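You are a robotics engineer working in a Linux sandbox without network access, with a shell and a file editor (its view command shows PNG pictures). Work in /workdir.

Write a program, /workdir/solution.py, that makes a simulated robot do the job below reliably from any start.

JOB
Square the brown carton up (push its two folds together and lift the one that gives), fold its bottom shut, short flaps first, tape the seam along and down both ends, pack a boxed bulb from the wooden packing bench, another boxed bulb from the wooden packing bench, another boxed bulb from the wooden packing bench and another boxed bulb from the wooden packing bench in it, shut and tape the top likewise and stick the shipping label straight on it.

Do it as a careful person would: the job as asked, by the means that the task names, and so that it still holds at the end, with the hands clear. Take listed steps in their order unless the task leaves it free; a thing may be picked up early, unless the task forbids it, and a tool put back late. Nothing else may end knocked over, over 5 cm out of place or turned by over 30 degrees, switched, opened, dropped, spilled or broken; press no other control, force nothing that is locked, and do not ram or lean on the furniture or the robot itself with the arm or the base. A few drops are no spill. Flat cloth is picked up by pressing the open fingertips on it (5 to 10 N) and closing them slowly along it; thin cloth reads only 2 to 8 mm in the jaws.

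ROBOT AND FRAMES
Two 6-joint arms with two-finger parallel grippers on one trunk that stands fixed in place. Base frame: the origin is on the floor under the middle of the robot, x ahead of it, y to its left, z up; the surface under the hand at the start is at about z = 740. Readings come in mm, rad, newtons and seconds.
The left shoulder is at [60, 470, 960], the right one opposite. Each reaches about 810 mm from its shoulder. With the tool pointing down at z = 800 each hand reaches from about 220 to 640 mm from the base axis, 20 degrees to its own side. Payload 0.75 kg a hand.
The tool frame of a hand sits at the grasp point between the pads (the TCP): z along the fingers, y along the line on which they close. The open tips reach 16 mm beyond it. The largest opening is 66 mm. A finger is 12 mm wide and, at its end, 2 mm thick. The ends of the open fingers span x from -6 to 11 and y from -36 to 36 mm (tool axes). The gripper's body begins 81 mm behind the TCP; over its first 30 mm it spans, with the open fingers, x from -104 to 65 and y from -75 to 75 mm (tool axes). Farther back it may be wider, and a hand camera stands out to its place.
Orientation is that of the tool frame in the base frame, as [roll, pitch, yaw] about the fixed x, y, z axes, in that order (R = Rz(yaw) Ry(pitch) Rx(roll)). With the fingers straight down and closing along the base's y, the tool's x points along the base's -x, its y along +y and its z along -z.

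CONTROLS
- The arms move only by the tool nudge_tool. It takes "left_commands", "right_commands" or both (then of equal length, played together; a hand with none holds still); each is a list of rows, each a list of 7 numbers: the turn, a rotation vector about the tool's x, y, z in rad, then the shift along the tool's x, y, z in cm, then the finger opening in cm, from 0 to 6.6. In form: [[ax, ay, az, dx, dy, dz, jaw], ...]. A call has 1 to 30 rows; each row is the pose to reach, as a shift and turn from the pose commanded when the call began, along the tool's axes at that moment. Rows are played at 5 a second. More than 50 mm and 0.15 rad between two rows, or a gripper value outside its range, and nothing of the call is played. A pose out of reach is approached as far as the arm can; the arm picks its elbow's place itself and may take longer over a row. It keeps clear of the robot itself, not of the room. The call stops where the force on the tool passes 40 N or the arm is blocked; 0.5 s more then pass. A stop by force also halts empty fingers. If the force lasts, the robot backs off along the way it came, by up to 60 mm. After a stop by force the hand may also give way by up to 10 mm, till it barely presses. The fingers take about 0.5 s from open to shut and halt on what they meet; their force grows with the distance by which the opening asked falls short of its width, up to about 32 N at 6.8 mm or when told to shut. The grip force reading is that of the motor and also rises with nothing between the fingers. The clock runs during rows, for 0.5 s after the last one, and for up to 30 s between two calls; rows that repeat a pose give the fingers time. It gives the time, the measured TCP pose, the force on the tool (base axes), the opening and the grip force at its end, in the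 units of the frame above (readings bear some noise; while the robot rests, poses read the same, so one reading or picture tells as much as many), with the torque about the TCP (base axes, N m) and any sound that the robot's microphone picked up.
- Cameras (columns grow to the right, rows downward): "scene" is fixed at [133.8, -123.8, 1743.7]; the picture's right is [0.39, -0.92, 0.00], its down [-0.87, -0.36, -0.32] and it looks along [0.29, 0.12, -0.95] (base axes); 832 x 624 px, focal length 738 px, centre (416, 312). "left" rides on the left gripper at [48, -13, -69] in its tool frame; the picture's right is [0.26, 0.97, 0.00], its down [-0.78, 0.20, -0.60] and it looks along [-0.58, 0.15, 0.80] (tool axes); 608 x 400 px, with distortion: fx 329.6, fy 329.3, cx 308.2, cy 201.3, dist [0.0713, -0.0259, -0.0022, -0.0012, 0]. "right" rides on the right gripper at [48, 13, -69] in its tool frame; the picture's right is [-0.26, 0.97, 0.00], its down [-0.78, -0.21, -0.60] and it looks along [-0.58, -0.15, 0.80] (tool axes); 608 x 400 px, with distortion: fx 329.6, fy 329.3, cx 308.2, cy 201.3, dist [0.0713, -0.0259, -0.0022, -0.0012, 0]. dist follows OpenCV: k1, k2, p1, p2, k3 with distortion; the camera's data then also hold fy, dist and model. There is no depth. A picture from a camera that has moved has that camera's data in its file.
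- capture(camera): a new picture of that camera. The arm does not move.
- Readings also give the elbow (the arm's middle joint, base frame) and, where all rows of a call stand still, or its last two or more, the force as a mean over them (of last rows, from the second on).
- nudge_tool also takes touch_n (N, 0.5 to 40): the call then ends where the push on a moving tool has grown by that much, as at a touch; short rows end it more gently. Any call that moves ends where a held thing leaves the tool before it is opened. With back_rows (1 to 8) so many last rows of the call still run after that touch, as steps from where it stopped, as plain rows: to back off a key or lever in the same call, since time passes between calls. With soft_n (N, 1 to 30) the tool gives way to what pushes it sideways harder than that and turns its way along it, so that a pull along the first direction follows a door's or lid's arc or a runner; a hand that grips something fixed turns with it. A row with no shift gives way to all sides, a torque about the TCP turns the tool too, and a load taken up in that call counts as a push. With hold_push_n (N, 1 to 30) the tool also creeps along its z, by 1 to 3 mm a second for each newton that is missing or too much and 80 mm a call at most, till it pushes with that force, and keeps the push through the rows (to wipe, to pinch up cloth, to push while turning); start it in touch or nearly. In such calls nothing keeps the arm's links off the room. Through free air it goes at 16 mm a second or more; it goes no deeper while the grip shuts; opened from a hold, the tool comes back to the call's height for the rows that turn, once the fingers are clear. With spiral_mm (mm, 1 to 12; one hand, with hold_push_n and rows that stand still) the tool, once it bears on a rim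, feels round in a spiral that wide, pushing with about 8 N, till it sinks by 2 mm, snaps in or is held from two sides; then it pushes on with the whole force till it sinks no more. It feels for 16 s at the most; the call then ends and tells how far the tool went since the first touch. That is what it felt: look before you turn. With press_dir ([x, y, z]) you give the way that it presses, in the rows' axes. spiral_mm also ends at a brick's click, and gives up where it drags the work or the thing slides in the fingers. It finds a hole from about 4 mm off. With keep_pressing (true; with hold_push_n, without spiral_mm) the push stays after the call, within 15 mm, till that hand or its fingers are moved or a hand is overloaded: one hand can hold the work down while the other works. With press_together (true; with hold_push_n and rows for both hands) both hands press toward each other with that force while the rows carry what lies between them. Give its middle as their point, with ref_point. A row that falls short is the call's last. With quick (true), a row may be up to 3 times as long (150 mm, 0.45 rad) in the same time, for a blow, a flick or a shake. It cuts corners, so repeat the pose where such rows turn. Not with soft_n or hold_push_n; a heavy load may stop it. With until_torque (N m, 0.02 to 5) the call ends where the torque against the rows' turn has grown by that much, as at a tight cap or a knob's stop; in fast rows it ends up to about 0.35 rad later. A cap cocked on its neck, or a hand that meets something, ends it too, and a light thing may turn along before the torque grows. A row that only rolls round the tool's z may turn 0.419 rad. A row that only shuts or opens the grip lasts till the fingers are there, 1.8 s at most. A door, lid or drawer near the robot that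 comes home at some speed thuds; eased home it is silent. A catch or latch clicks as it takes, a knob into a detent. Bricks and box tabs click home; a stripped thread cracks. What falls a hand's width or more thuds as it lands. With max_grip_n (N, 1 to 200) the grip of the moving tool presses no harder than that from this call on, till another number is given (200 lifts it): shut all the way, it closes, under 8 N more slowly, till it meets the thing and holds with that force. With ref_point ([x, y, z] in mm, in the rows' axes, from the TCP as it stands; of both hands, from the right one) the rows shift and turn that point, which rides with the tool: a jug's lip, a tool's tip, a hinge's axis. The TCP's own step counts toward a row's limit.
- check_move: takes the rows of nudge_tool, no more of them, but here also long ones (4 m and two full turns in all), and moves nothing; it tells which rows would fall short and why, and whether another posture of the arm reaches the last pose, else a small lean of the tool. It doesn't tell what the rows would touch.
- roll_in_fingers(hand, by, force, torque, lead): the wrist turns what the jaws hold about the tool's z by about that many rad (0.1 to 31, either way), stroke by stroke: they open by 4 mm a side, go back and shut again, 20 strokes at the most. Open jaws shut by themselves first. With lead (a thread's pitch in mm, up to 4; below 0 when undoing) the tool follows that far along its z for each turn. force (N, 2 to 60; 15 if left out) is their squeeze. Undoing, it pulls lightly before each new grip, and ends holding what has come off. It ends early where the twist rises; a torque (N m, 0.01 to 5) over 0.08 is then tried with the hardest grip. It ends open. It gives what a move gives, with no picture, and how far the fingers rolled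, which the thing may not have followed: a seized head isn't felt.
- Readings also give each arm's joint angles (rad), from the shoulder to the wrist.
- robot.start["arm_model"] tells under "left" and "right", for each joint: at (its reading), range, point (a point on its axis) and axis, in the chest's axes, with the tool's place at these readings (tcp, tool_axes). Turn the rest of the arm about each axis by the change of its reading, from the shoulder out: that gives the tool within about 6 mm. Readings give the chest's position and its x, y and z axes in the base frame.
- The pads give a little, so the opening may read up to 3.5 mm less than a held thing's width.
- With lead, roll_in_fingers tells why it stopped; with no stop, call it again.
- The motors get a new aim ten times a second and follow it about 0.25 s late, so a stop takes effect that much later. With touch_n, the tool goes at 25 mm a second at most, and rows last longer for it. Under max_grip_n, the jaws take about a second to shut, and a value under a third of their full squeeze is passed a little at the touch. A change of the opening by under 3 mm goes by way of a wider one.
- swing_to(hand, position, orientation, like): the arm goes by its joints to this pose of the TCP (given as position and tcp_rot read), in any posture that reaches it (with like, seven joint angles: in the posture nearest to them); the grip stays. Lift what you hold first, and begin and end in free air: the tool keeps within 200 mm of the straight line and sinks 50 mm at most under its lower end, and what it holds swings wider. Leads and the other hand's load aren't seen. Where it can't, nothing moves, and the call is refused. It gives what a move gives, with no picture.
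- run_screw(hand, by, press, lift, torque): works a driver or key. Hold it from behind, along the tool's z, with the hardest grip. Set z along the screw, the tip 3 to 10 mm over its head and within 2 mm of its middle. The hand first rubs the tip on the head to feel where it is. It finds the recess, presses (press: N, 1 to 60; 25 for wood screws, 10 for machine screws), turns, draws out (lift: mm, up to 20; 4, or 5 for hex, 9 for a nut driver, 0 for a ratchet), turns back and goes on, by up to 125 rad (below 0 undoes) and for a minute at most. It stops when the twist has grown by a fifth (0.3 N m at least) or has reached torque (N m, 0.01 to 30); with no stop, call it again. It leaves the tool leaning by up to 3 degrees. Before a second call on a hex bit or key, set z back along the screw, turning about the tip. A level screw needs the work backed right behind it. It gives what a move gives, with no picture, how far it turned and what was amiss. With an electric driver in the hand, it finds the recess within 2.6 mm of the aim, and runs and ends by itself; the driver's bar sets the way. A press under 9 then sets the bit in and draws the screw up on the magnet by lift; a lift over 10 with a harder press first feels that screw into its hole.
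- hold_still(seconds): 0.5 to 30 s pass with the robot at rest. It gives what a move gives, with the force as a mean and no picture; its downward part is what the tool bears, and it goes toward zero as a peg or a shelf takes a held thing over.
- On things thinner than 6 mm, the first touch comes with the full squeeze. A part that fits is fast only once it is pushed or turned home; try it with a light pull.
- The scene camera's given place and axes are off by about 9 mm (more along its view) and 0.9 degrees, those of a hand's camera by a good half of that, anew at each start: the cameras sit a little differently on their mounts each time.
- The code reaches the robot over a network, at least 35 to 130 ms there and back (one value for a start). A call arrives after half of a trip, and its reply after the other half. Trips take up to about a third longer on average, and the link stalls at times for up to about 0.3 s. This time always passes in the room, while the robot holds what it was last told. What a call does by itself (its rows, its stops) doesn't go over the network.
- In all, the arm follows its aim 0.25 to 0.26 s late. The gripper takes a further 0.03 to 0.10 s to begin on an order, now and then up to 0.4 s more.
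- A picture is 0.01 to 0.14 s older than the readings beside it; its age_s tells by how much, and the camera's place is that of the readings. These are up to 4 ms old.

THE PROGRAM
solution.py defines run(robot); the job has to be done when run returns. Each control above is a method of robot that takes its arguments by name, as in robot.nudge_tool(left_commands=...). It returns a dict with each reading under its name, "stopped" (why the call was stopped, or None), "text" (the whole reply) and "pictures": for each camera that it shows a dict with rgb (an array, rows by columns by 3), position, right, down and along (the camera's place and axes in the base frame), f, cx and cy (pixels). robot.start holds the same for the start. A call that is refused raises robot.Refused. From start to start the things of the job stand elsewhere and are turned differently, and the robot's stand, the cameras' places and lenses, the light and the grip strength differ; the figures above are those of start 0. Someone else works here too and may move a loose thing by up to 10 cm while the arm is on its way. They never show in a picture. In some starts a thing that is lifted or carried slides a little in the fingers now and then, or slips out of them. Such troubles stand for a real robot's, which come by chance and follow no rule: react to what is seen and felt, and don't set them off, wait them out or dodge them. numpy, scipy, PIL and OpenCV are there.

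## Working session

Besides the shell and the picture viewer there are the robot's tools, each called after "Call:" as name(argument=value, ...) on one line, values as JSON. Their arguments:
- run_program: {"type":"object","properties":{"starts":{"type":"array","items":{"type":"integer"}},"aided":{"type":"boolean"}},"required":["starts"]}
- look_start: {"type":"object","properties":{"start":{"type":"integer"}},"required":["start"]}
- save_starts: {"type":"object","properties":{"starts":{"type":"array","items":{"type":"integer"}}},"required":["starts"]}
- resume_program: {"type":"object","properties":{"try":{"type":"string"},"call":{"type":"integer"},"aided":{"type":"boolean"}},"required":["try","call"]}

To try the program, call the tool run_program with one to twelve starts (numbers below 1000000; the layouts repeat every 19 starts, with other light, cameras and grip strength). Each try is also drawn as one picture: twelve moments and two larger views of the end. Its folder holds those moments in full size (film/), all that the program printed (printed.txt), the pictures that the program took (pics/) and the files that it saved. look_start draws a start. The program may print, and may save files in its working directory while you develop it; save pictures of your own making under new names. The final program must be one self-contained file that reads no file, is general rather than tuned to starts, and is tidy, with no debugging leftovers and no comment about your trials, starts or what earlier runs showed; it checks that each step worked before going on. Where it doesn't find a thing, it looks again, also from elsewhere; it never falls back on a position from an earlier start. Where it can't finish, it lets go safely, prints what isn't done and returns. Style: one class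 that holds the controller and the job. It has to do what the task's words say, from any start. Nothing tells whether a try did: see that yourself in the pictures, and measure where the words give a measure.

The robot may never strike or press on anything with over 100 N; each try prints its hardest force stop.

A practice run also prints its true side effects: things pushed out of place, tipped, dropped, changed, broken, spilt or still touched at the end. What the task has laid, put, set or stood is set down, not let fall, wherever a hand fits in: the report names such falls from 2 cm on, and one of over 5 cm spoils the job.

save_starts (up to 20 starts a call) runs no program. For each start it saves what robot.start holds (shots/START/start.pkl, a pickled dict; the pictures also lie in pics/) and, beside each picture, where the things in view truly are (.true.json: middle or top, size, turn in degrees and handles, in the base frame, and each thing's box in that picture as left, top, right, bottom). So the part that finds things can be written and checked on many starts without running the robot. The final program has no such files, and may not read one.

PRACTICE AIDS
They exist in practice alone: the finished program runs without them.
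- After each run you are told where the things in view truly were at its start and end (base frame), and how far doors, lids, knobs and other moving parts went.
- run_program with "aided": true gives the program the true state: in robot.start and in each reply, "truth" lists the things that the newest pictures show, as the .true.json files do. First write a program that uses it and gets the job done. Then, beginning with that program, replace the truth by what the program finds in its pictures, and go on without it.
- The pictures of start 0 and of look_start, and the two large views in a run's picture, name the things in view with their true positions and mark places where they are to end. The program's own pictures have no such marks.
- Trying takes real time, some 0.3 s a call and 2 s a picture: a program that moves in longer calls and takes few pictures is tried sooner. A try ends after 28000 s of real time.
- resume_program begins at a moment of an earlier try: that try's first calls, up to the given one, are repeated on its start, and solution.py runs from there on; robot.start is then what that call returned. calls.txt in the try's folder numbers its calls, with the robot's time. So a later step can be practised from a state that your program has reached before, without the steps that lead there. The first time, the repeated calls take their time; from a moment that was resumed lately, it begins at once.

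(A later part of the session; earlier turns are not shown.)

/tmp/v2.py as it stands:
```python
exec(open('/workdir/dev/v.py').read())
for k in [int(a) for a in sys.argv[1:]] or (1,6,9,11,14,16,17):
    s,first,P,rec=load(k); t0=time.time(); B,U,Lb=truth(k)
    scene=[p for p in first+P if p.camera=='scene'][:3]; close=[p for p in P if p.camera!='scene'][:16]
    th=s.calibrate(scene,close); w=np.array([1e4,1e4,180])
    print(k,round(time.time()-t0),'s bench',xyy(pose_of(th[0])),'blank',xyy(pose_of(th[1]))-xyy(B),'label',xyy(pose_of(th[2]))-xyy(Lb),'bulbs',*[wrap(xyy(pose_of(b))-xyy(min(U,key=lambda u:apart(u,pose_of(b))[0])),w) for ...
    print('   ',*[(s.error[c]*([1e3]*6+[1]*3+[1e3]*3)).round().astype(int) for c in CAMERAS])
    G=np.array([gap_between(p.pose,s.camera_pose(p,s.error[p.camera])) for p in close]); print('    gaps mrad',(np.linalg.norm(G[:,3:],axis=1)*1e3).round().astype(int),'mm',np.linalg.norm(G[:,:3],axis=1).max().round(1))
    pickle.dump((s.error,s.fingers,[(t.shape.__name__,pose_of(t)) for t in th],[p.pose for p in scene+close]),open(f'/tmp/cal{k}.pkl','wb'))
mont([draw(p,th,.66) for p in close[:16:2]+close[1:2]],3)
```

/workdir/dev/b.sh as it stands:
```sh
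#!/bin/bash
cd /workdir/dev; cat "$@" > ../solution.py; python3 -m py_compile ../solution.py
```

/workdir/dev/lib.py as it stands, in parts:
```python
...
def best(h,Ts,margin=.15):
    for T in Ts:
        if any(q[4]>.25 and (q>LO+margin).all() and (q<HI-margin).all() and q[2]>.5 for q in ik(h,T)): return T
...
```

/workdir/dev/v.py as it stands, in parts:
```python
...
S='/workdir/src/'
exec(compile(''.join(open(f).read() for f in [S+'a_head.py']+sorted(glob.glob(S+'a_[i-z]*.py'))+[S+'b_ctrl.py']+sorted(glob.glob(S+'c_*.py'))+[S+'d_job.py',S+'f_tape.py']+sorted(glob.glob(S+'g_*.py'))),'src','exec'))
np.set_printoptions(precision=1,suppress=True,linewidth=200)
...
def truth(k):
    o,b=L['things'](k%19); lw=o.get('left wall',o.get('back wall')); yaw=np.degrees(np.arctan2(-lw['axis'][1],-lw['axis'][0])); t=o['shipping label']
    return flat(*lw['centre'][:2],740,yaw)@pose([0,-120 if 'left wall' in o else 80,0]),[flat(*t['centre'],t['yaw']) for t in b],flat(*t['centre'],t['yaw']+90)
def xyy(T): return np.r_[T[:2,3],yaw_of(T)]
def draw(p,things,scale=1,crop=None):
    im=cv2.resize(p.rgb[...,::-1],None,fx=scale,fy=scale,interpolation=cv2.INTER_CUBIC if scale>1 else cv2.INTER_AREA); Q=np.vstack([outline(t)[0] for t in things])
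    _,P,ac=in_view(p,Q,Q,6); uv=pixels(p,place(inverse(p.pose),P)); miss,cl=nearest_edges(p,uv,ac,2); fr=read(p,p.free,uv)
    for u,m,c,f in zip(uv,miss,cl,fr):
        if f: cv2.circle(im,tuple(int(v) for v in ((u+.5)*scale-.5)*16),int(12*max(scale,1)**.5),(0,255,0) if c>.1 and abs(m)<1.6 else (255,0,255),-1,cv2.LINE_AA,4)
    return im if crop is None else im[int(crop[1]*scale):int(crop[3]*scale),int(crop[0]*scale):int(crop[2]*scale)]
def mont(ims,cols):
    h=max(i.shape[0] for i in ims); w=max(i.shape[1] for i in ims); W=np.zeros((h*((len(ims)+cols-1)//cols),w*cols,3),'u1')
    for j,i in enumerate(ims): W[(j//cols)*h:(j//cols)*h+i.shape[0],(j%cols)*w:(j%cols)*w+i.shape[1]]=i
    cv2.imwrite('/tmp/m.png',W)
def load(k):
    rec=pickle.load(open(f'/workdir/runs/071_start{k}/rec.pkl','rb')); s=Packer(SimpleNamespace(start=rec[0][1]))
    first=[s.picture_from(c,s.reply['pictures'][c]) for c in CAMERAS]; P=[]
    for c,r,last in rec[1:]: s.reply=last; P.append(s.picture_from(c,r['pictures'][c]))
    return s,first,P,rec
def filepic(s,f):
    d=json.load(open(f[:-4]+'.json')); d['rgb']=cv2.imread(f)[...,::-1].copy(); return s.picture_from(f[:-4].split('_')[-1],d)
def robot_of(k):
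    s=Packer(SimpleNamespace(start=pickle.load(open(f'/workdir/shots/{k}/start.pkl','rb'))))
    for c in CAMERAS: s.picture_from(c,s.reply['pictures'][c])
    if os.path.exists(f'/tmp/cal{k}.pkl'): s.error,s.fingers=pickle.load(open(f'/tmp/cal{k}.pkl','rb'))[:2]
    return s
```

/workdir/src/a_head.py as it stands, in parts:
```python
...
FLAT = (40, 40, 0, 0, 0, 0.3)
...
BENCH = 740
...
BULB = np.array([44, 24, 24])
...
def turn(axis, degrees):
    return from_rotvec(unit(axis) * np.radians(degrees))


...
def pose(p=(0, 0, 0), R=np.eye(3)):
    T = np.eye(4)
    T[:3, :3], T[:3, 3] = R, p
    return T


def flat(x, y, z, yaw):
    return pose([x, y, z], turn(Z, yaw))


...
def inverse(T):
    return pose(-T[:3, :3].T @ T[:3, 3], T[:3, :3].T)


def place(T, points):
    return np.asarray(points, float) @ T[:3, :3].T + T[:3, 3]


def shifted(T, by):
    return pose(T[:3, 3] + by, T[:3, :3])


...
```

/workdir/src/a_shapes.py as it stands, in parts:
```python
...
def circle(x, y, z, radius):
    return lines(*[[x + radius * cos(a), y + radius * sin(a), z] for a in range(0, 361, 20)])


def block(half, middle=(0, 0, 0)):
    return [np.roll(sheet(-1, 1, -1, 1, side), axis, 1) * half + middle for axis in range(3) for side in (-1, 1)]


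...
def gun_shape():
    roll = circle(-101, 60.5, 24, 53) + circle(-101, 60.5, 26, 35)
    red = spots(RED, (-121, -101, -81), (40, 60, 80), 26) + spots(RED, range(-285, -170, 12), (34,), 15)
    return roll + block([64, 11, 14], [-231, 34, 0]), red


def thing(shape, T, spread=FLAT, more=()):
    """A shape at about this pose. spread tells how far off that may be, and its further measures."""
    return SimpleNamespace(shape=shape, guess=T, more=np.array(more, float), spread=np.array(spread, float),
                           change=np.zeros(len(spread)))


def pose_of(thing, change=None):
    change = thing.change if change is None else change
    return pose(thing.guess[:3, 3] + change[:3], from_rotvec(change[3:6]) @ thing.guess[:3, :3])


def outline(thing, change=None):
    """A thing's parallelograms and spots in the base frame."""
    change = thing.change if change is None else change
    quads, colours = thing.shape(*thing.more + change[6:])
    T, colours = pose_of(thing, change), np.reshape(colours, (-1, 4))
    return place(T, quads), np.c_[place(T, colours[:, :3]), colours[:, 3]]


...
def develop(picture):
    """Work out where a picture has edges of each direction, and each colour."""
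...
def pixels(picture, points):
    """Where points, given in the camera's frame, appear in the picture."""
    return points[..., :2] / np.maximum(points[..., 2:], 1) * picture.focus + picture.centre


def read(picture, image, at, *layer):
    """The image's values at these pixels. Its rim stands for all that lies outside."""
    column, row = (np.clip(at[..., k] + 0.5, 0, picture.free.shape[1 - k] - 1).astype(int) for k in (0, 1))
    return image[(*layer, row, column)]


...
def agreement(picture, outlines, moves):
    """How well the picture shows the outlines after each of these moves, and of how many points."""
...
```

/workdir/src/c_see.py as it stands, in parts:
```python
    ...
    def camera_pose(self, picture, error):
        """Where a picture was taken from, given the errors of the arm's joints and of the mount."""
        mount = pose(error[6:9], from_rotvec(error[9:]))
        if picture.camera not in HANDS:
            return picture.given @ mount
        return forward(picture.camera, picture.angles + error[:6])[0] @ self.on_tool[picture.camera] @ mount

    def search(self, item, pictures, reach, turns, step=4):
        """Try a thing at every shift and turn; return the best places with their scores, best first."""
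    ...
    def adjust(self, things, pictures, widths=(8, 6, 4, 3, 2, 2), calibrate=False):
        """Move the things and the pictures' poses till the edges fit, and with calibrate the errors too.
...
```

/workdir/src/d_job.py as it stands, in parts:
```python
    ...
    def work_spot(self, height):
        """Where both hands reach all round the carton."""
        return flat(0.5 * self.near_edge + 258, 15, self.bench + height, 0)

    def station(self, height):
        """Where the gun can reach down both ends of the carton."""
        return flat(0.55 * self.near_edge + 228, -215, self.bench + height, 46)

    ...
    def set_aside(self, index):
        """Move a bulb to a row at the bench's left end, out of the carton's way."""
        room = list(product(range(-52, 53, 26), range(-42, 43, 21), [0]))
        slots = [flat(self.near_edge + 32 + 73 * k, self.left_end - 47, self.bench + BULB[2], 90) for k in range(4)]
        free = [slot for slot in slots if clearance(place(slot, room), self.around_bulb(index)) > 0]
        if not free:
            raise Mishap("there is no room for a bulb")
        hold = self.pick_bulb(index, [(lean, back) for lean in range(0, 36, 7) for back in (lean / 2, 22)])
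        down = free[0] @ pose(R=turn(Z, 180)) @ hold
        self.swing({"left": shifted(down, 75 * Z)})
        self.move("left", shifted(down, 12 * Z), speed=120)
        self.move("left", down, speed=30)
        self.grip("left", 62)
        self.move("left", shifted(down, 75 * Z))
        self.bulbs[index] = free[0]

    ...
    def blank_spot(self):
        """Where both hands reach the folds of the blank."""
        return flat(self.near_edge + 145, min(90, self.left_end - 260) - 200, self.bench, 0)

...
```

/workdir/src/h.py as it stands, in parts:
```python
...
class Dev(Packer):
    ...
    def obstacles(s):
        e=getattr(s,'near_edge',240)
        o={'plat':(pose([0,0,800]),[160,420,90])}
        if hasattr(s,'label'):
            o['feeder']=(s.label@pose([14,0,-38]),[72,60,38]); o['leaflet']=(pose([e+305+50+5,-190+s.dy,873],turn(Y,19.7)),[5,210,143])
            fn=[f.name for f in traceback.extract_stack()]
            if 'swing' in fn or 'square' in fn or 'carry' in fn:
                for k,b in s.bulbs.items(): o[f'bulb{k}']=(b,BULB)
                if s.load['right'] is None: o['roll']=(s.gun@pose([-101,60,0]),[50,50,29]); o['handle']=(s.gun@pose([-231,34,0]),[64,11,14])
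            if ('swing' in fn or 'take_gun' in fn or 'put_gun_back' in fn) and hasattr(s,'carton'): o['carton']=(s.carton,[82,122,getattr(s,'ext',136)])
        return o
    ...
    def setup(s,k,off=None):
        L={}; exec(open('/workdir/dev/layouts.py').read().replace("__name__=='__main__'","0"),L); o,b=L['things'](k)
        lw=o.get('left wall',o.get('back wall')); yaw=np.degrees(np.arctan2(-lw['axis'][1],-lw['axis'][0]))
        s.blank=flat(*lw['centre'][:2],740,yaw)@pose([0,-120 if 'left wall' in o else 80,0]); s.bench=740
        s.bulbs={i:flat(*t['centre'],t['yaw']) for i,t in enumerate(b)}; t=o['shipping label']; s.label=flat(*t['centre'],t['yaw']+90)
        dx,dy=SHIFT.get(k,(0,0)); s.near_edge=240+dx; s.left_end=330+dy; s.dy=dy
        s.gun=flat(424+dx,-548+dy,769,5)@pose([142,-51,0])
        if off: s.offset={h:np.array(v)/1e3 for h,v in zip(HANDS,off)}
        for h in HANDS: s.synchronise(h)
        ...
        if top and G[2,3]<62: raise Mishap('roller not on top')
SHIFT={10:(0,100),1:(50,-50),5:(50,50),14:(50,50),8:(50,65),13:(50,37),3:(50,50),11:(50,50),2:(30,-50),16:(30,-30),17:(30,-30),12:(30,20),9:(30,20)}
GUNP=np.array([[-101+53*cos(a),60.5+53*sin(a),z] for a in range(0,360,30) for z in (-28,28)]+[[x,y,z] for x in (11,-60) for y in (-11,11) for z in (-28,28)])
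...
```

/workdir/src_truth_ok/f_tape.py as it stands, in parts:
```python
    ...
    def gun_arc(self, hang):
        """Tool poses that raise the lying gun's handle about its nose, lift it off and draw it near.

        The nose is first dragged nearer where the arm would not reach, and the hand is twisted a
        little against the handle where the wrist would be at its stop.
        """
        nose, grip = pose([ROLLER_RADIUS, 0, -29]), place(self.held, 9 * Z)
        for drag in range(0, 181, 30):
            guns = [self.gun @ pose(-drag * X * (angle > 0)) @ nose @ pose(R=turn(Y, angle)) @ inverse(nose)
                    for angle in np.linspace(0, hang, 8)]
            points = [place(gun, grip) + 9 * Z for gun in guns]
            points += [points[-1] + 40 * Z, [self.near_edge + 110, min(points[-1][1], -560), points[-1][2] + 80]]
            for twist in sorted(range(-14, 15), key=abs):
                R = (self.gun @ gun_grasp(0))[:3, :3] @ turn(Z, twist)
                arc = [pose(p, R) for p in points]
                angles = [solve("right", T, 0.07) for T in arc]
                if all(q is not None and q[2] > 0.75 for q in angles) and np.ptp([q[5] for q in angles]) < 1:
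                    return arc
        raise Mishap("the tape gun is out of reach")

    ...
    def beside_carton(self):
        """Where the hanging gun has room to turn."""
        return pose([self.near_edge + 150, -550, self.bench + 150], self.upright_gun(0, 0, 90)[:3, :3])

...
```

```bash
cd /workdir/src; python3 - <<'E'
d=open('d_job.py').read()
d=d.replace("flat(0.5 * self.near_edge + 258, 15,","flat(max(378, self.near_edge + 128), 15,").replace("0.55 * self.near_edge + 228","0.55 * self.near_edge + 247")
d=d.replace("flat(self.near_edge + 32 + 73 * k, self.left_end - 47, self.bench + BULB[2], 90) for k in range(4)]","flat(max(275, self.near_edge + 36) + 73 * k, min(380, self.left_end - 52), BENCH + BULB[2], 90)\n                 for k in range(4)]")
d=d.replace("flat(self.near_edge + 145, min(90, self.left_end - 260) - 200,","flat(max(385, self.near_edge + 140), min(-110, self.left_end - 470),").replace("self.bench","BENCH")
open('d_job.py','w').write(d)
f=open('f_tape.py').read()
f=f.replace("self.near_edge + 110","self.near_edge + 145").replace("self.near_edge + 150","self.near_edge + 185").replace("self.bench","BENCH")
open('f_tape.py','w').write(f)
h=open('h.py').read()
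h=h.replace("s.near_edge=240+dx; s.left_end=330+dy","s.near_edge=205+dx; s.left_end=390+dy").replace("getattr(s,'near_edge',240)","getattr(s,'near_edge',205)+35")
h=h.replace("SHIFT={10:(0,100),1:(50,-50),5:(50,50),14:(50,50),8:(50,65),13:(50,37),3:(50,50),11:(50,50),2:(30,-50),16:(30,-30),17:(30,-30),12:(30,20),9:(30,20)}","SHIFT={10:(0,100),1:(50,-50),5:(50,50),14:(50,50),8:(50,50),13:(50,50),3:(50,50),11:(50,50),2:(50,-50),6:(50,-50),16:(50,-50),17:(50,0),12:(50,0),9:(50,0)}")
open('h.py','w').write(h)
E
cat >> c_see.py <<'E'
    def scan(self, item, pictures, index, values):
        """Set one of a thing's further measures to the value that suits the pictures best."""
        changes = [item.change + np.eye(len(item.change))[6 + index] * (value - item.more[index] - item.change[6 + index])
                   for value in values]
        scores = [sum(agreement(picture, [outline(item, change)], np.eye(4)[None]) for picture in pictures)
                  for change in changes]
        item.change = changes[np.argmax(scores)]

    def fit_carton(self, pictures, reach):
        """The carton, looked for around the place and with the flaps that it should have."""
        shear, bottom, *top = self.folds
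        loose = [angle < 89 for angle in top]
        carton = thing(carton_shape, self.carton, (*FLAT, 4 * (bottom == 0 and all(loose)), 0, *np.multiply(loose, 25)), self.folds)
        carton.guess = self.search(carton, pictures, (reach, reach), np.arange(-reach / 4, reach / 4 + 1, 2))[0][1]
        for index in np.flatnonzero(loose):
            self.scan(carton, pictures, 2 + index, np.arange(max(top[index] - 45, -45), min(top[index] + 46, 91), 3))
        self.adjust([carton], pictures, (5, 4, 3, 3, 2, 2))
        return carton

E
cat > /tmp/v6.py <<'E'
exec(open('/workdir/dev/v.py').read())
s=robot_of(10); ims=[]; rng=np.random.default_rng(0)
cases=[('061',88,flat(385,-30,822,0)@pose(R=turn(Y,-90)),(4,0,0,0,0,0)),('066',104,flat(387,14,876,.1),(0,0,0,0,0,0)),('066',123,flat(391,13,876,0),(0,0,36,0,60,60)),('066',139,flat(383,12,876,-.7),(0,0,36,36,60,60)),('066',152,flat(382,12,876,-1.1),(0,0,51,51,70,70)),('066',163,flat(363,-214,876,46),(0,0,51,51,70,70)),
 ('067',241,flat(362,-216,876,45.9),(0,0,90,90,90,90)),('067',263,flat(371,14,822,-.9)@pose(R=turn(Y,90)),(0,0,90,90,90,90)),('067',276,flat(370,15,798,-.3),(0,90,0,0,0,0)),('067',286,flat(369,10,798,-3),(0,90,-21,-21,0,0)),('067',358,flat(369,10,798,-3),(0,90,-21,-21,0,0)),('068',416,flat(362,-212,798,46),(0,90,51,51,70,70)),('070',479,flat(362,-212,798,46),(0,90,90,90,90,90))]
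for run,n,T,F in cases:
    d=f'/workdir/runs/{run}_start10/pics/'; P=[develop(filepic(s,d+f)) for f in (f'{n:03d}_left.png',f'{n+1:03d}_right.png',f'{n-1:03d}_scene.png')]
    s.carton=pose(T[:3,3]+[*rng.uniform(-12,12,2),0],turn(Z,rng.uniform(-4,4))@T[:3,:3]); s.folds=F; t0=time.time()
    c=s.fit_carton(P,24); print(run,n,xyy(pose_of(c))-xyy(T)-[-2.2,1.3,0],(c.more+c.change[6:]).round(),round(c.fit,2),c.count,round(time.time()-t0,1))
    if n in(88,123,163,286,416): ims+=[draw(p,[c],.7) for p in P[:2]]+[draw(P[2],[c],.7,(200,130,808,530))]
mont(ims,3)
E
python3 /tmp/v6.py
```

```text
061 88 [  4.1 -13.7  -2.1] [  3.   0. -46.  -1.   4.  -1.] 0.72 1037.0 0.7
066 104 [-1.8  2.8 -0.1] [-1.  0. -0. -2. -1. -0.] 0.86 1462.0 0.7
066 123 [-1.1 -0.2  0. ] [-1.  0. 34. -2. 84. 86.] 0.83 1447.0 0.7
066 139 [-1.8  0.3 -0.2] [-0.  0. 34. 34. 86. 86.] 0.85 1450.0 0.7
066 152 [-1.9 -0.  -0.2] [-0.  0. 50. 49. 88. 88.] 0.82 1339.0 0.6
066 163 [-1.6  0.   0.1] [-0.  0. 49. 49. 51. 86.] 0.79 1415.0 0.7
067 241 [-2.3  2.1  0.2] [ 0.  0. 90. 90. 90. 90.] 0.71 1257.0 0.2
067 263 [ 0.5 -1.4 -0.4] [ 0.  0. 90. 90. 90. 90.] 0.81 985.0 0.2
067 276 [-1.8 -0.  -0.2] [ 0. 90.  0. -0.  2. -0.] 0.87 1557.0 0.8
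067 286 [ 0.7 -0.1 -0.2] [  0.  90. -19. -21.   1.  -1.] 0.87 1523.0 0.7
067 358 [ 0.4  0.  -0.2] [  0.  90. -19. -21.   2.  -1.] 0.85 1573.0 0.7
068 416 [-1.3  1.7 -0.1] [ 0. 90. 49. 49. 57. 85.] 0.77 1309.0 0.7
070 479 [-0.1  0.8 -0.5] [ 0. 90. 90. 90. 90. 90.] 0.67 1042.0 0.2
```

View /tmp/m.png

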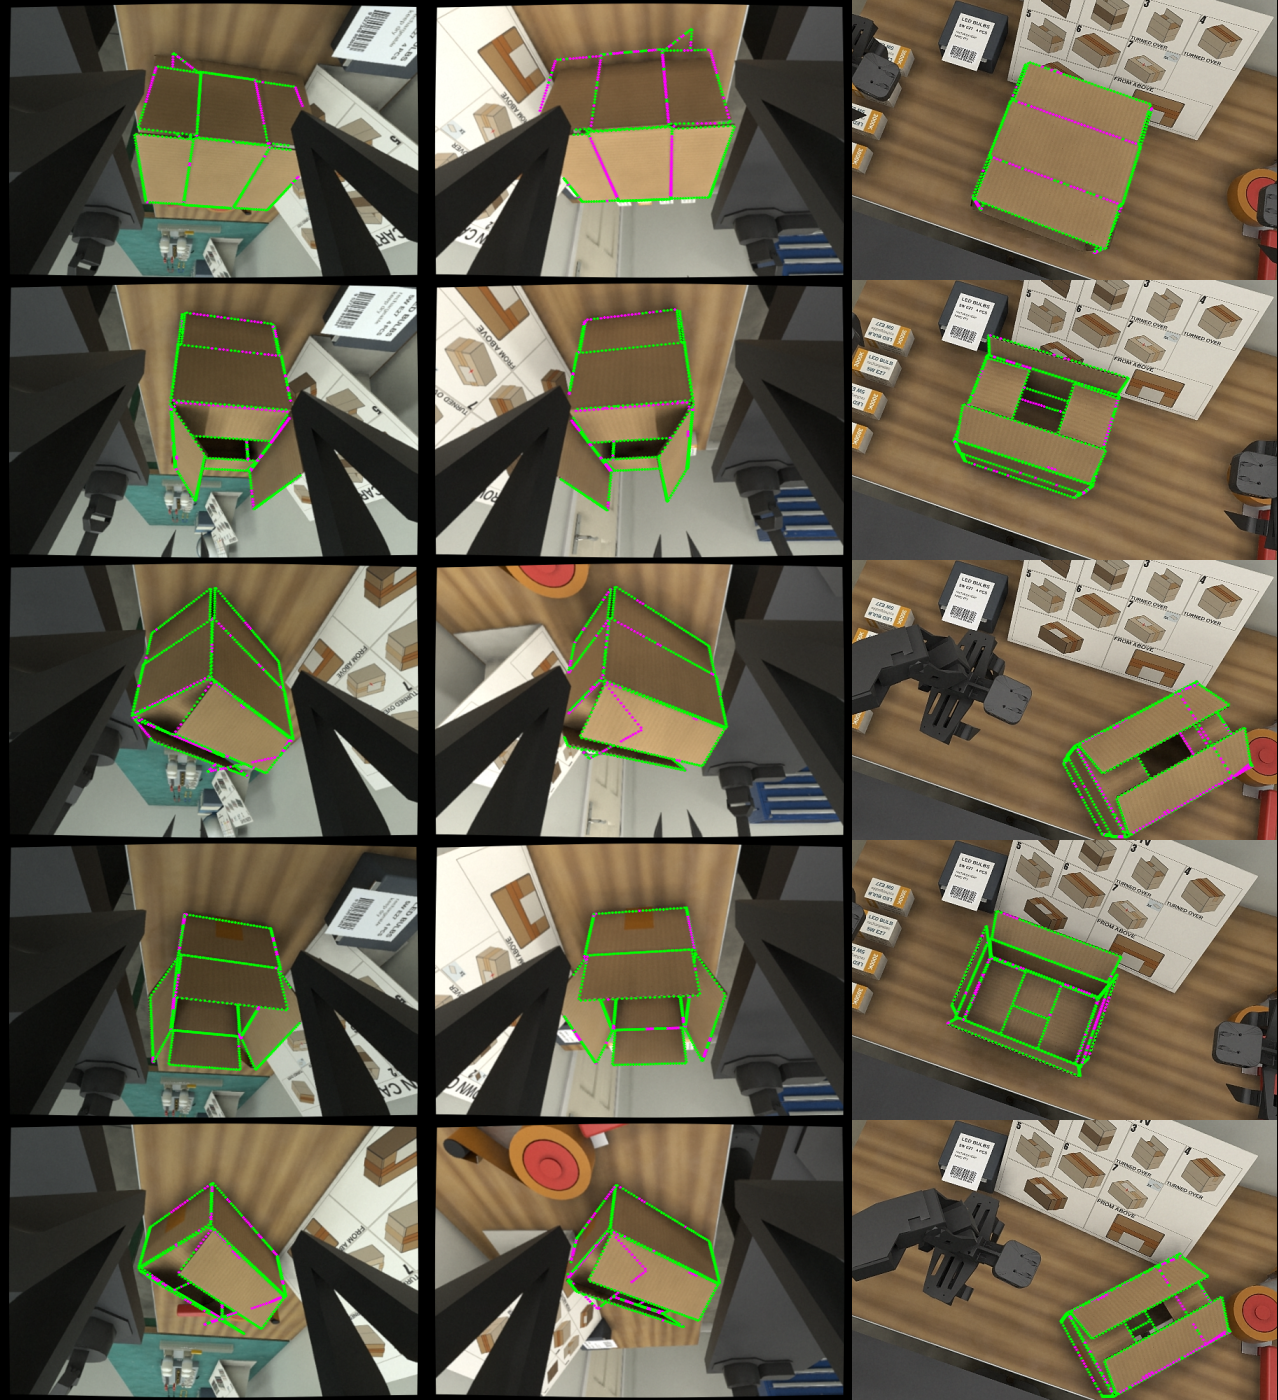

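```bash
cd /workdir/src; cat > /tmp/v7.py <<'E'
exec(open('/workdir/dev/v.py').read())
def gs(*d):
    return circle(-101+d[0],60.5+d[1],24+d[2],53+d[3])+circle(-101+d[0],60.5+d[1],26+d[4],35+d[5])+block([64+d[6],11+d[7],14+d[8]],[-231+d[9],34+d[10],d[11]]),gun_shape()[1]
ims=[]
for k in (9,11,14,17,1,6,16):
    s,first,P,rec=load(k); s.error,s.fingers,ths,_=pickle.load(open(f'/tmp/cal{k}.pkl','rb')); P=P[-3:]
    for p in P: p.pose=s.camera_pose(p,s.error[p.camera]); p.free&=~s.fingers.get(p.camera,np.False_); develop(p)
    t=[t for r in rec[1:] for t in r[1]['truth'] if t['name']=='red tape gun']; G=flat(*t[-1]['centre'],t[-1]['yaw'])@pose([142,-51,0]); off=ths[1][1][:3,3]-truth(k)[0][:3,3]
    r=s.search(thing(gun_shape,flat(640,-560,769,0)),P,(190,190),range(-50,51,3)); g=thing(gs,r[0][1],[.1,.1,0,0,0,.3]+[3]*12,[0]*12); print(k,xyy(G),r[0][0],xyy(r[0][1])-xyy(G))
    g.guess=shifted(G,off); g.spread[5]=.01; s.adjust([g],P,(8,6,5,4,3,3,2,2)); print('   ',g.change[6:],round(g.fit,2))
    if k in(9,14,6):
        for p in P:
            c=pixels(p,place(inverse(p.pose),place(G,[-150,40,0]))); x,y=int(max(c[0]-125,0)),int(max(c[1]-100,0)); ims.append(draw(p,[g],2,(x,y,x+250,y+200)))
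mont(ims,3)
E
python3 /tmp/v2.py 1 9 11 14 17 >/dev/null; python3 /tmp/v7.py; ls ../runs/067*/pics/*right.png ../runs/069*/pics/*right.png | head -30 | sed 's/.*runs.//' | tr '\n' ' '
```

```text
9 [ 738.7 -601.7    8. ] 84.25 [ 3.3 -0.3 -1. ]
    [-1.7  1.6  0.7  1.6 -1.1  3.8  0.5 -1.1  0.1  3.1  0.9  0.7] 0.91
11 [ 650.8 -529.1   22. ] 75.57999999999998 [-4.8 -0.9  0. ]
    [-4.   0.5 -0.   1.5  0.5  1.9  1.3 -1.6  0.7  1.7 -0.4 -1.4] 0.85
14 [ 619.9 -536.4    5. ] 69.89 [-5.9 -5.6 -1. ]
    [-5.3 -0.1 -0.8  1.7  0.   1.9  1.1 -1.4  0.5 -0.8  0.  -0.5] 0.78
17 [ 715.8 -555.1   22. ] 99.53999999999999 [-1.8 -2.9  0. ]
    [-4.2 -0.3  0.4  1.2 -1.3  3.5  0.4 -1.6  0.7  2.  -0.3 -0.8] 0.96
1 [ 727.9 -604.8   29. ] 77.83000000000001 [-5.9  6.8  2. ]
    [-2.7  1.   0.3  0.8 -1.4  3.2  0.6 -1.4  0.2  4.2 -0.4 -1.1] 0.85
6 [ 728.8 -583.1   22. ] 93.57999999999998 [-10.8  -2.9   0. ]
    [-2.5 -0.7  1.1  1.5 -0.7  3.7  0.8 -0.9  0.2  2.9 -0.1 -0. ] 0.99
16 [ 689.5 -644.3   -8. ] 104.93 [0.5 6.3 0. ]
    [-3.6  0.5  0.4  1.1 -1.4  3.3 -0.4 -1.1  0.   2.9 -0.   0.6] 0.97
067_start10/pics/167_right.png 067_start10/pics/242_right.png 067_start10/pics/252_right.png 067_start10/pics/264_right.png 067_start10/pics/277_right.png 067_start10/pics/287_right.png 067_start10/pics/305_right.png 067_start10/pics/323_right.png 067_start10/pics/341_right.png 067_start10/pics/359_right.png 069_start10/pics/420_right.png 069_start10/pics/480_right.png 069_start10/pics/496_right.png 
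```

View /tmp/m.png

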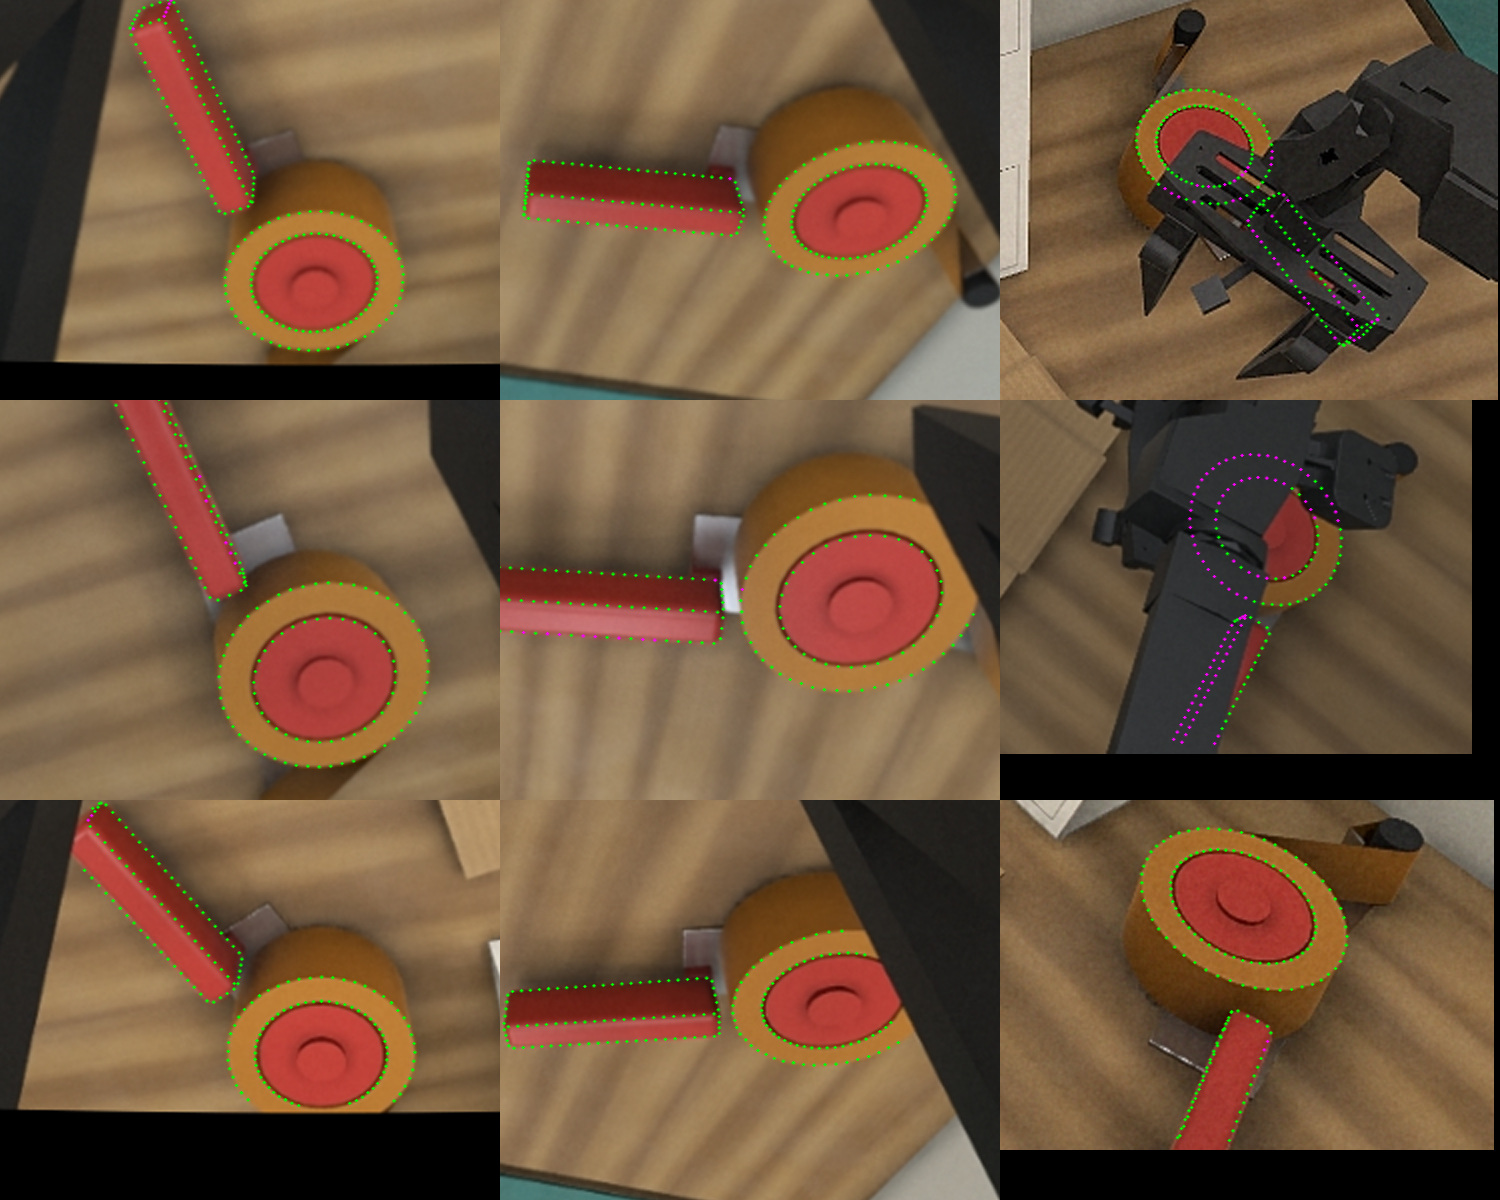

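```bash
cd /workdir/src; wc -l *.py; cat b.sh; cat a_head.py
```

```text
  237 a_head.py
  183 a_shapes.py
  130 b_ctrl.py
  159 c_see.py
  273 d_job.py
  130 f_tape.py
   52 g_label.py
  140 h.py
   26 t1.py
   19 t2.py
    5 t3.py
   18 t4.py
 1372 total
#!/bin/bash
cd /workdir/src; cat a_head.py $(ls a_[i-z]*.py 2>/dev/null) b_ctrl.py $(ls c_*.py 2>/dev/null) d_job.py f_tape.py $(ls g_*.py 2>/dev/null) h.py "$@" > ../solution.py; python3 -m py_compile ../solution.py
"""Set up a folding carton with two arms, pack four boxed bulbs, tape it and label it.

Lengths are in mm, forces in N. Poses are 4 x 4 matrices in the base frame. Joint angles are
in rad, other angles in degrees.
"""
from itertools import product
from types import SimpleNamespace

import cv2
import numpy as np
from scipy.spatial.transform import Rotation

X, Y, Z = np.eye(3)
HANDS = ("left", "right")
CAMERAS = (*HANDS, "scene")
SIDE = {"left": 1, "right": -1}

# The arms: links, joint ranges, and how the soft joints give way.
LINKS = np.array([[0, 0, 0], [59.55, 0, 300], [0, 0, 200], [0, 0, 100], [0, 0, 104.7], [0, 0, 95]])
JOINT_LOW = np.array([-3.054, -1.815, 0.035, -3.054, -1.832, -3.054])
JOINT_HIGH = np.array([3.054, 1.221, 3.106, 3.054, 2.199, 3.054])
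STIFFNESS = np.array([68, 265, 200, 36, 65, 12.0])  # N m / rad
FRICTION = np.array([3, 11, 7.5, 4, 4, 3]) / 1000  # rad by which a joint trails its aim
SAG = np.array([0, 15, 12, 80, 25, 0]) / 1000  # rad for each m of gravity's lever
FINGERTIP = 16
OPEN = 66

# Where the hand cameras sit on the tools; the pictures' data give the same.
CAMERA_AT = np.array([48, -13, -69])
CAMERA_AXES = np.array([[0.26, 0.97, 0], [-0.78, 0.2, -0.6], [-0.58, 0.15, 0.8]])

# Joint angles from which each hand's camera surveys the bench.
SURVEY = np.array([[0.65, 0.04, 1.67, -0.03, 1.64, -0.39], [0.56, -0.39, 2.42, 0.28, 0.53, -1.62],
                   [1.2, 0.39, 1.55, -0.88, 1.05, -1.8], [1.0, 0.78, 0.78, 0.0, 1.55, -0.59],
                   [1.07, 0.65, 0.73, 0.08, 1.92, 0.25], [0.67, 0.07, 2.22, 1.67, 0.94, -0.08],
                   [-0.14, 0.39, 1.84, 0.82, 1.88, -0.92], [-0.2, -0.06, 2.27, 1.49, 1.03, 2.05]])

# How far off things may be (mm and rad): six joints and a mount, one picture, a thing on the bench.
ERROR_SPREAD = {hand: np.array([0.02, 0.008, 0.008, 0.06, 0.008, 0.02, 3, 3, 7, 0.007, 0.007, 0.007]) for hand in HANDS}
ERROR_SPREAD["scene"] = np.array([0, 0, 0, 0, 0, 0, 6, 6, 14, 0.012, 0.012, 0.012])
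POSE_SLACK = np.array([1, 1, 1, 0.0035, 0.0035, 0.0035])
FLAT = (40, 40, 0, 0, 0, 0.3)
EDGE_NOISE = 2.5  # pixels
CLEAR_EDGE = 0.04  # change of brightness for each pixel
DIRECTIONS = 12
WHITE, BROWN, RED, DARK = range(DIRECTIONS, DIRECTIONS + 4)

# The things. A carton's frame lies in the middle of its walls: y along the seam, z up.
BENCH = 740
HALF = np.array([80, 120, 56])
FLAP = 80
CARD = 3.5
BULB = np.array([44, 24, 24])
GUN_WEIGHT = 3.7
GUN_MASS_CENTRE = np.array([-105, 50, 0])  # from the roller: x to the nose, y to the roll's side
ROLLER_RADIUS = 11.5
GUN_HANG = 68
HANDLE_PLAY = 6.3  # how far a push on the roller turns the handle in the fingers
TOP = 58  # the shut flaps' outer face
FLOOR = -50  # the inner face of the shut bottom
TAPE_LEG = 55
FEEDER = 75
LABEL = np.array([57, 38])
LABEL_PINCH = 12
LABEL_PITCH = 28

# Forces.
SQUEEZE = 8
WALL_PRESS = 6
TOP_PRESS = 8


class Mishap(Exception):
    """A step did not go as it should."""


def unit(v):
    return np.asarray(v, float) / np.linalg.norm(v)


def sin(degrees):
    return np.sin(np.radians(degrees))


def cos(degrees):
    return np.cos(np.radians(degrees))


def from_rotvec(v):
    return cv2.Rodrigues(np.asarray(v, float))[0]


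def to_rotvec(R):
    return Rotation.from_matrix(R).as_rotvec()


def turn(axis, degrees):
    return from_rotvec(unit(axis) * np.radians(degrees))


def aim(z, x):
    """The rotation with this z axis and its x axis as near to x as can be."""
    z = unit(z)
    x = unit(x - z * (x @ z))
    return np.column_stack([x, np.cross(z, x), z])


DOWN = aim(-Z, -X)


def pose(p=(0, 0, 0), R=np.eye(3)):
    T = np.eye(4)
    T[:3, :3], T[:3, 3] = R, p
    return T


def flat(x, y, z, yaw):
    return pose([x, y, z], turn(Z, yaw))


def yaw_of(T):
    return np.degrees(np.arctan2(-T[0, 1], T[1, 1]))


def wrap(angle, period=360):
    return (angle + period / 2) % period - period / 2


def inverse(T):
    return pose(-T[:3, :3].T @ T[:3, 3], T[:3, :3].T)


def place(T, points):
    return np.asarray(points, float) @ T[:3, :3].T + T[:3, 3]


def shifted(T, by):
    return pose(T[:3, 3] + by, T[:3, :3])


def apart(A, B):
    """Distance and angle (rad) between two poses."""
    return np.linalg.norm(A[:3, 3] - B[:3, 3]), np.linalg.norm(to_rotvec(A[:3, :3].T @ B[:3, :3]))


def gap_between(A, B):
    """The shift and turn, in A's axes, that take A to B."""
    D = inverse(A) @ B
    return np.r_[D[:3, 3], to_rotvec(D[:3, :3])]


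def blend(A, B, t):
    R = A[:3, :3] @ from_rotvec(to_rotvec(A[:3, :3].T @ B[:3, :3]) * t)
    return pose(A[:3, 3] + (B[:3, 3] - A[:3, 3]) * t, R)


def tips_at(point, R):
    """The tool pose that has the middle of the fingertips at this point."""
    return pose(np.asarray(point, float) - FINGERTIP * R[:, 2], R)


def goal(T, force=(0, 0, 0), jaw=None, point=None):
    """A tool pose, the force that the tool exerts there (at point, else the TCP), and the jaw."""
    lever = np.zeros(3) if point is None else (point - T[:3, 3]) / 1000
    return T, np.r_[force, np.cross(lever, force)], jaw


def forward(hand, q):
    """The tool pose at these joint angles, and each joint's place and axis."""
    roll = -SIDE[hand] * Z
    T = pose([60, 470 * SIDE[hand], 960])
    points, axes = [], []
    for angle, axis, link in zip(q, (roll, Y, Y, roll, Y, roll), LINKS):
        points.append(T[:3, 3])
        axes.append(T[:3, :3] @ axis)
        R = from_rotvec(axis * angle)
        T = T @ pose(R @ link, R)
    return T, np.array(points), np.array(axes)


def solve(hand, T, margin=0.0):
    """The joint angles for a tool pose, with the wrist bent forward; None if out of reach."""
    side = SIDE[hand]
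    wrist = T[:3, 3] - LINKS[4:, 2].sum() * T[:3, 2] - [60, 470 * side, 960]
    upper, fore, crank = np.linalg.norm(LINKS[1]), 300, np.arctan2(LINKS[1, 0], LINKS[1, 2])
    bend = (wrist @ wrist - upper ** 2 - fore ** 2) / (2 * upper * fore)
    if abs(bend) > 1:
        return None
    bend, heading = np.arccos(bend), np.arctan2(wrist[1], wrist[0])
    lift = np.arctan2(np.hypot(*wrist[:2]), wrist[2]) - crank
    lift -= np.arctan2(fore * np.sin(bend), upper + fore * np.cos(bend))
    M = (from_rotvec(Z * heading) @ from_rotvec(Y * (lift + bend + crank))).T @ T[:3, :3]
    q = np.array([-side * heading, lift, bend + crank, -side * np.arctan2(M[1, 2], M[0, 2]),
                  np.arccos(np.clip(M[2, 2], -1, 1)), -side * np.arctan2(M[2, 1], -M[2, 0])])
    fits = (q > JOINT_LOW + margin).all() and (q < JOINT_HIGH - margin).all()
    return q if fits and bend > 2 * margin and q[4] > margin else None


def camera_on(hand):
    """The pose of a hand's camera in its tool frame."""
    mirror = np.array([1, SIDE[hand], 1])
    return pose(CAMERA_AT * mirror, aim(CAMERA_AXES[2] * mirror, CAMERA_AXES[0] * mirror * SIDE[hand]))


def viewpoint(hand, eye, target):
    """A tool pose in reach that puts the camera at eye, looking at target, as level as can be."""
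    level = aim(target - eye, np.cross(Z, target - eye))
    for roll in sorted(range(-180, 180, 15), key=abs):
        T = pose(eye, level @ turn(Z, roll)) @ inverse(camera_on(hand))
        if solve(hand, T, 0.1) is not None:
            return T
    raise Mishap("a viewpoint is out of reach")


def hand_outline(jaw):
    """Points on the fingers, the rail, the mount and the camera of a hand, in its tool frame."""
    fingers = [[x, side * (jaw / 2 + 2 + min(0.42 * back, 25)), FINGERTIP - back]
               for back in range(0, 97, 12) for side in (1, -1) for x in (-6, min(6 + 0.34 * back, 30))]
    rail = product((-35, 35), range(-75, 76, 30), (-81, -105))
    return np.array([*fingers, *rail, *product((-104, -70, 65), (-28, 28), (-95, -135)), [65, 0, -69]])


def clearance(points, boxes):
    """How far these points stay from boxes, each a pose and its half size."""
    gaps = np.vstack([np.abs(place(inverse(T), points)) - half for T, half in boxes])
    return (np.linalg.norm(np.maximum(gaps, 0), axis=1) + np.minimum(gaps.max(1), 0)).min()


def bulb_grasp(lean, back):
    """The tool's pose in a bulb's frame: leaning along the bulb, and back from its middle that way."""
    return pose([-back, 0, BULB[2] - 7], aim(X * sin(lean) - Z * cos(lean), X))


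def gun_grasp(hang):
    """The tool's pose in the gun's frame when the nose hangs down from the fingers by this angle."""
    return pose([-218, 34, -11], turn(Y, -hang) @ aim(-Z, X)) @ pose(-9 * Z)
```

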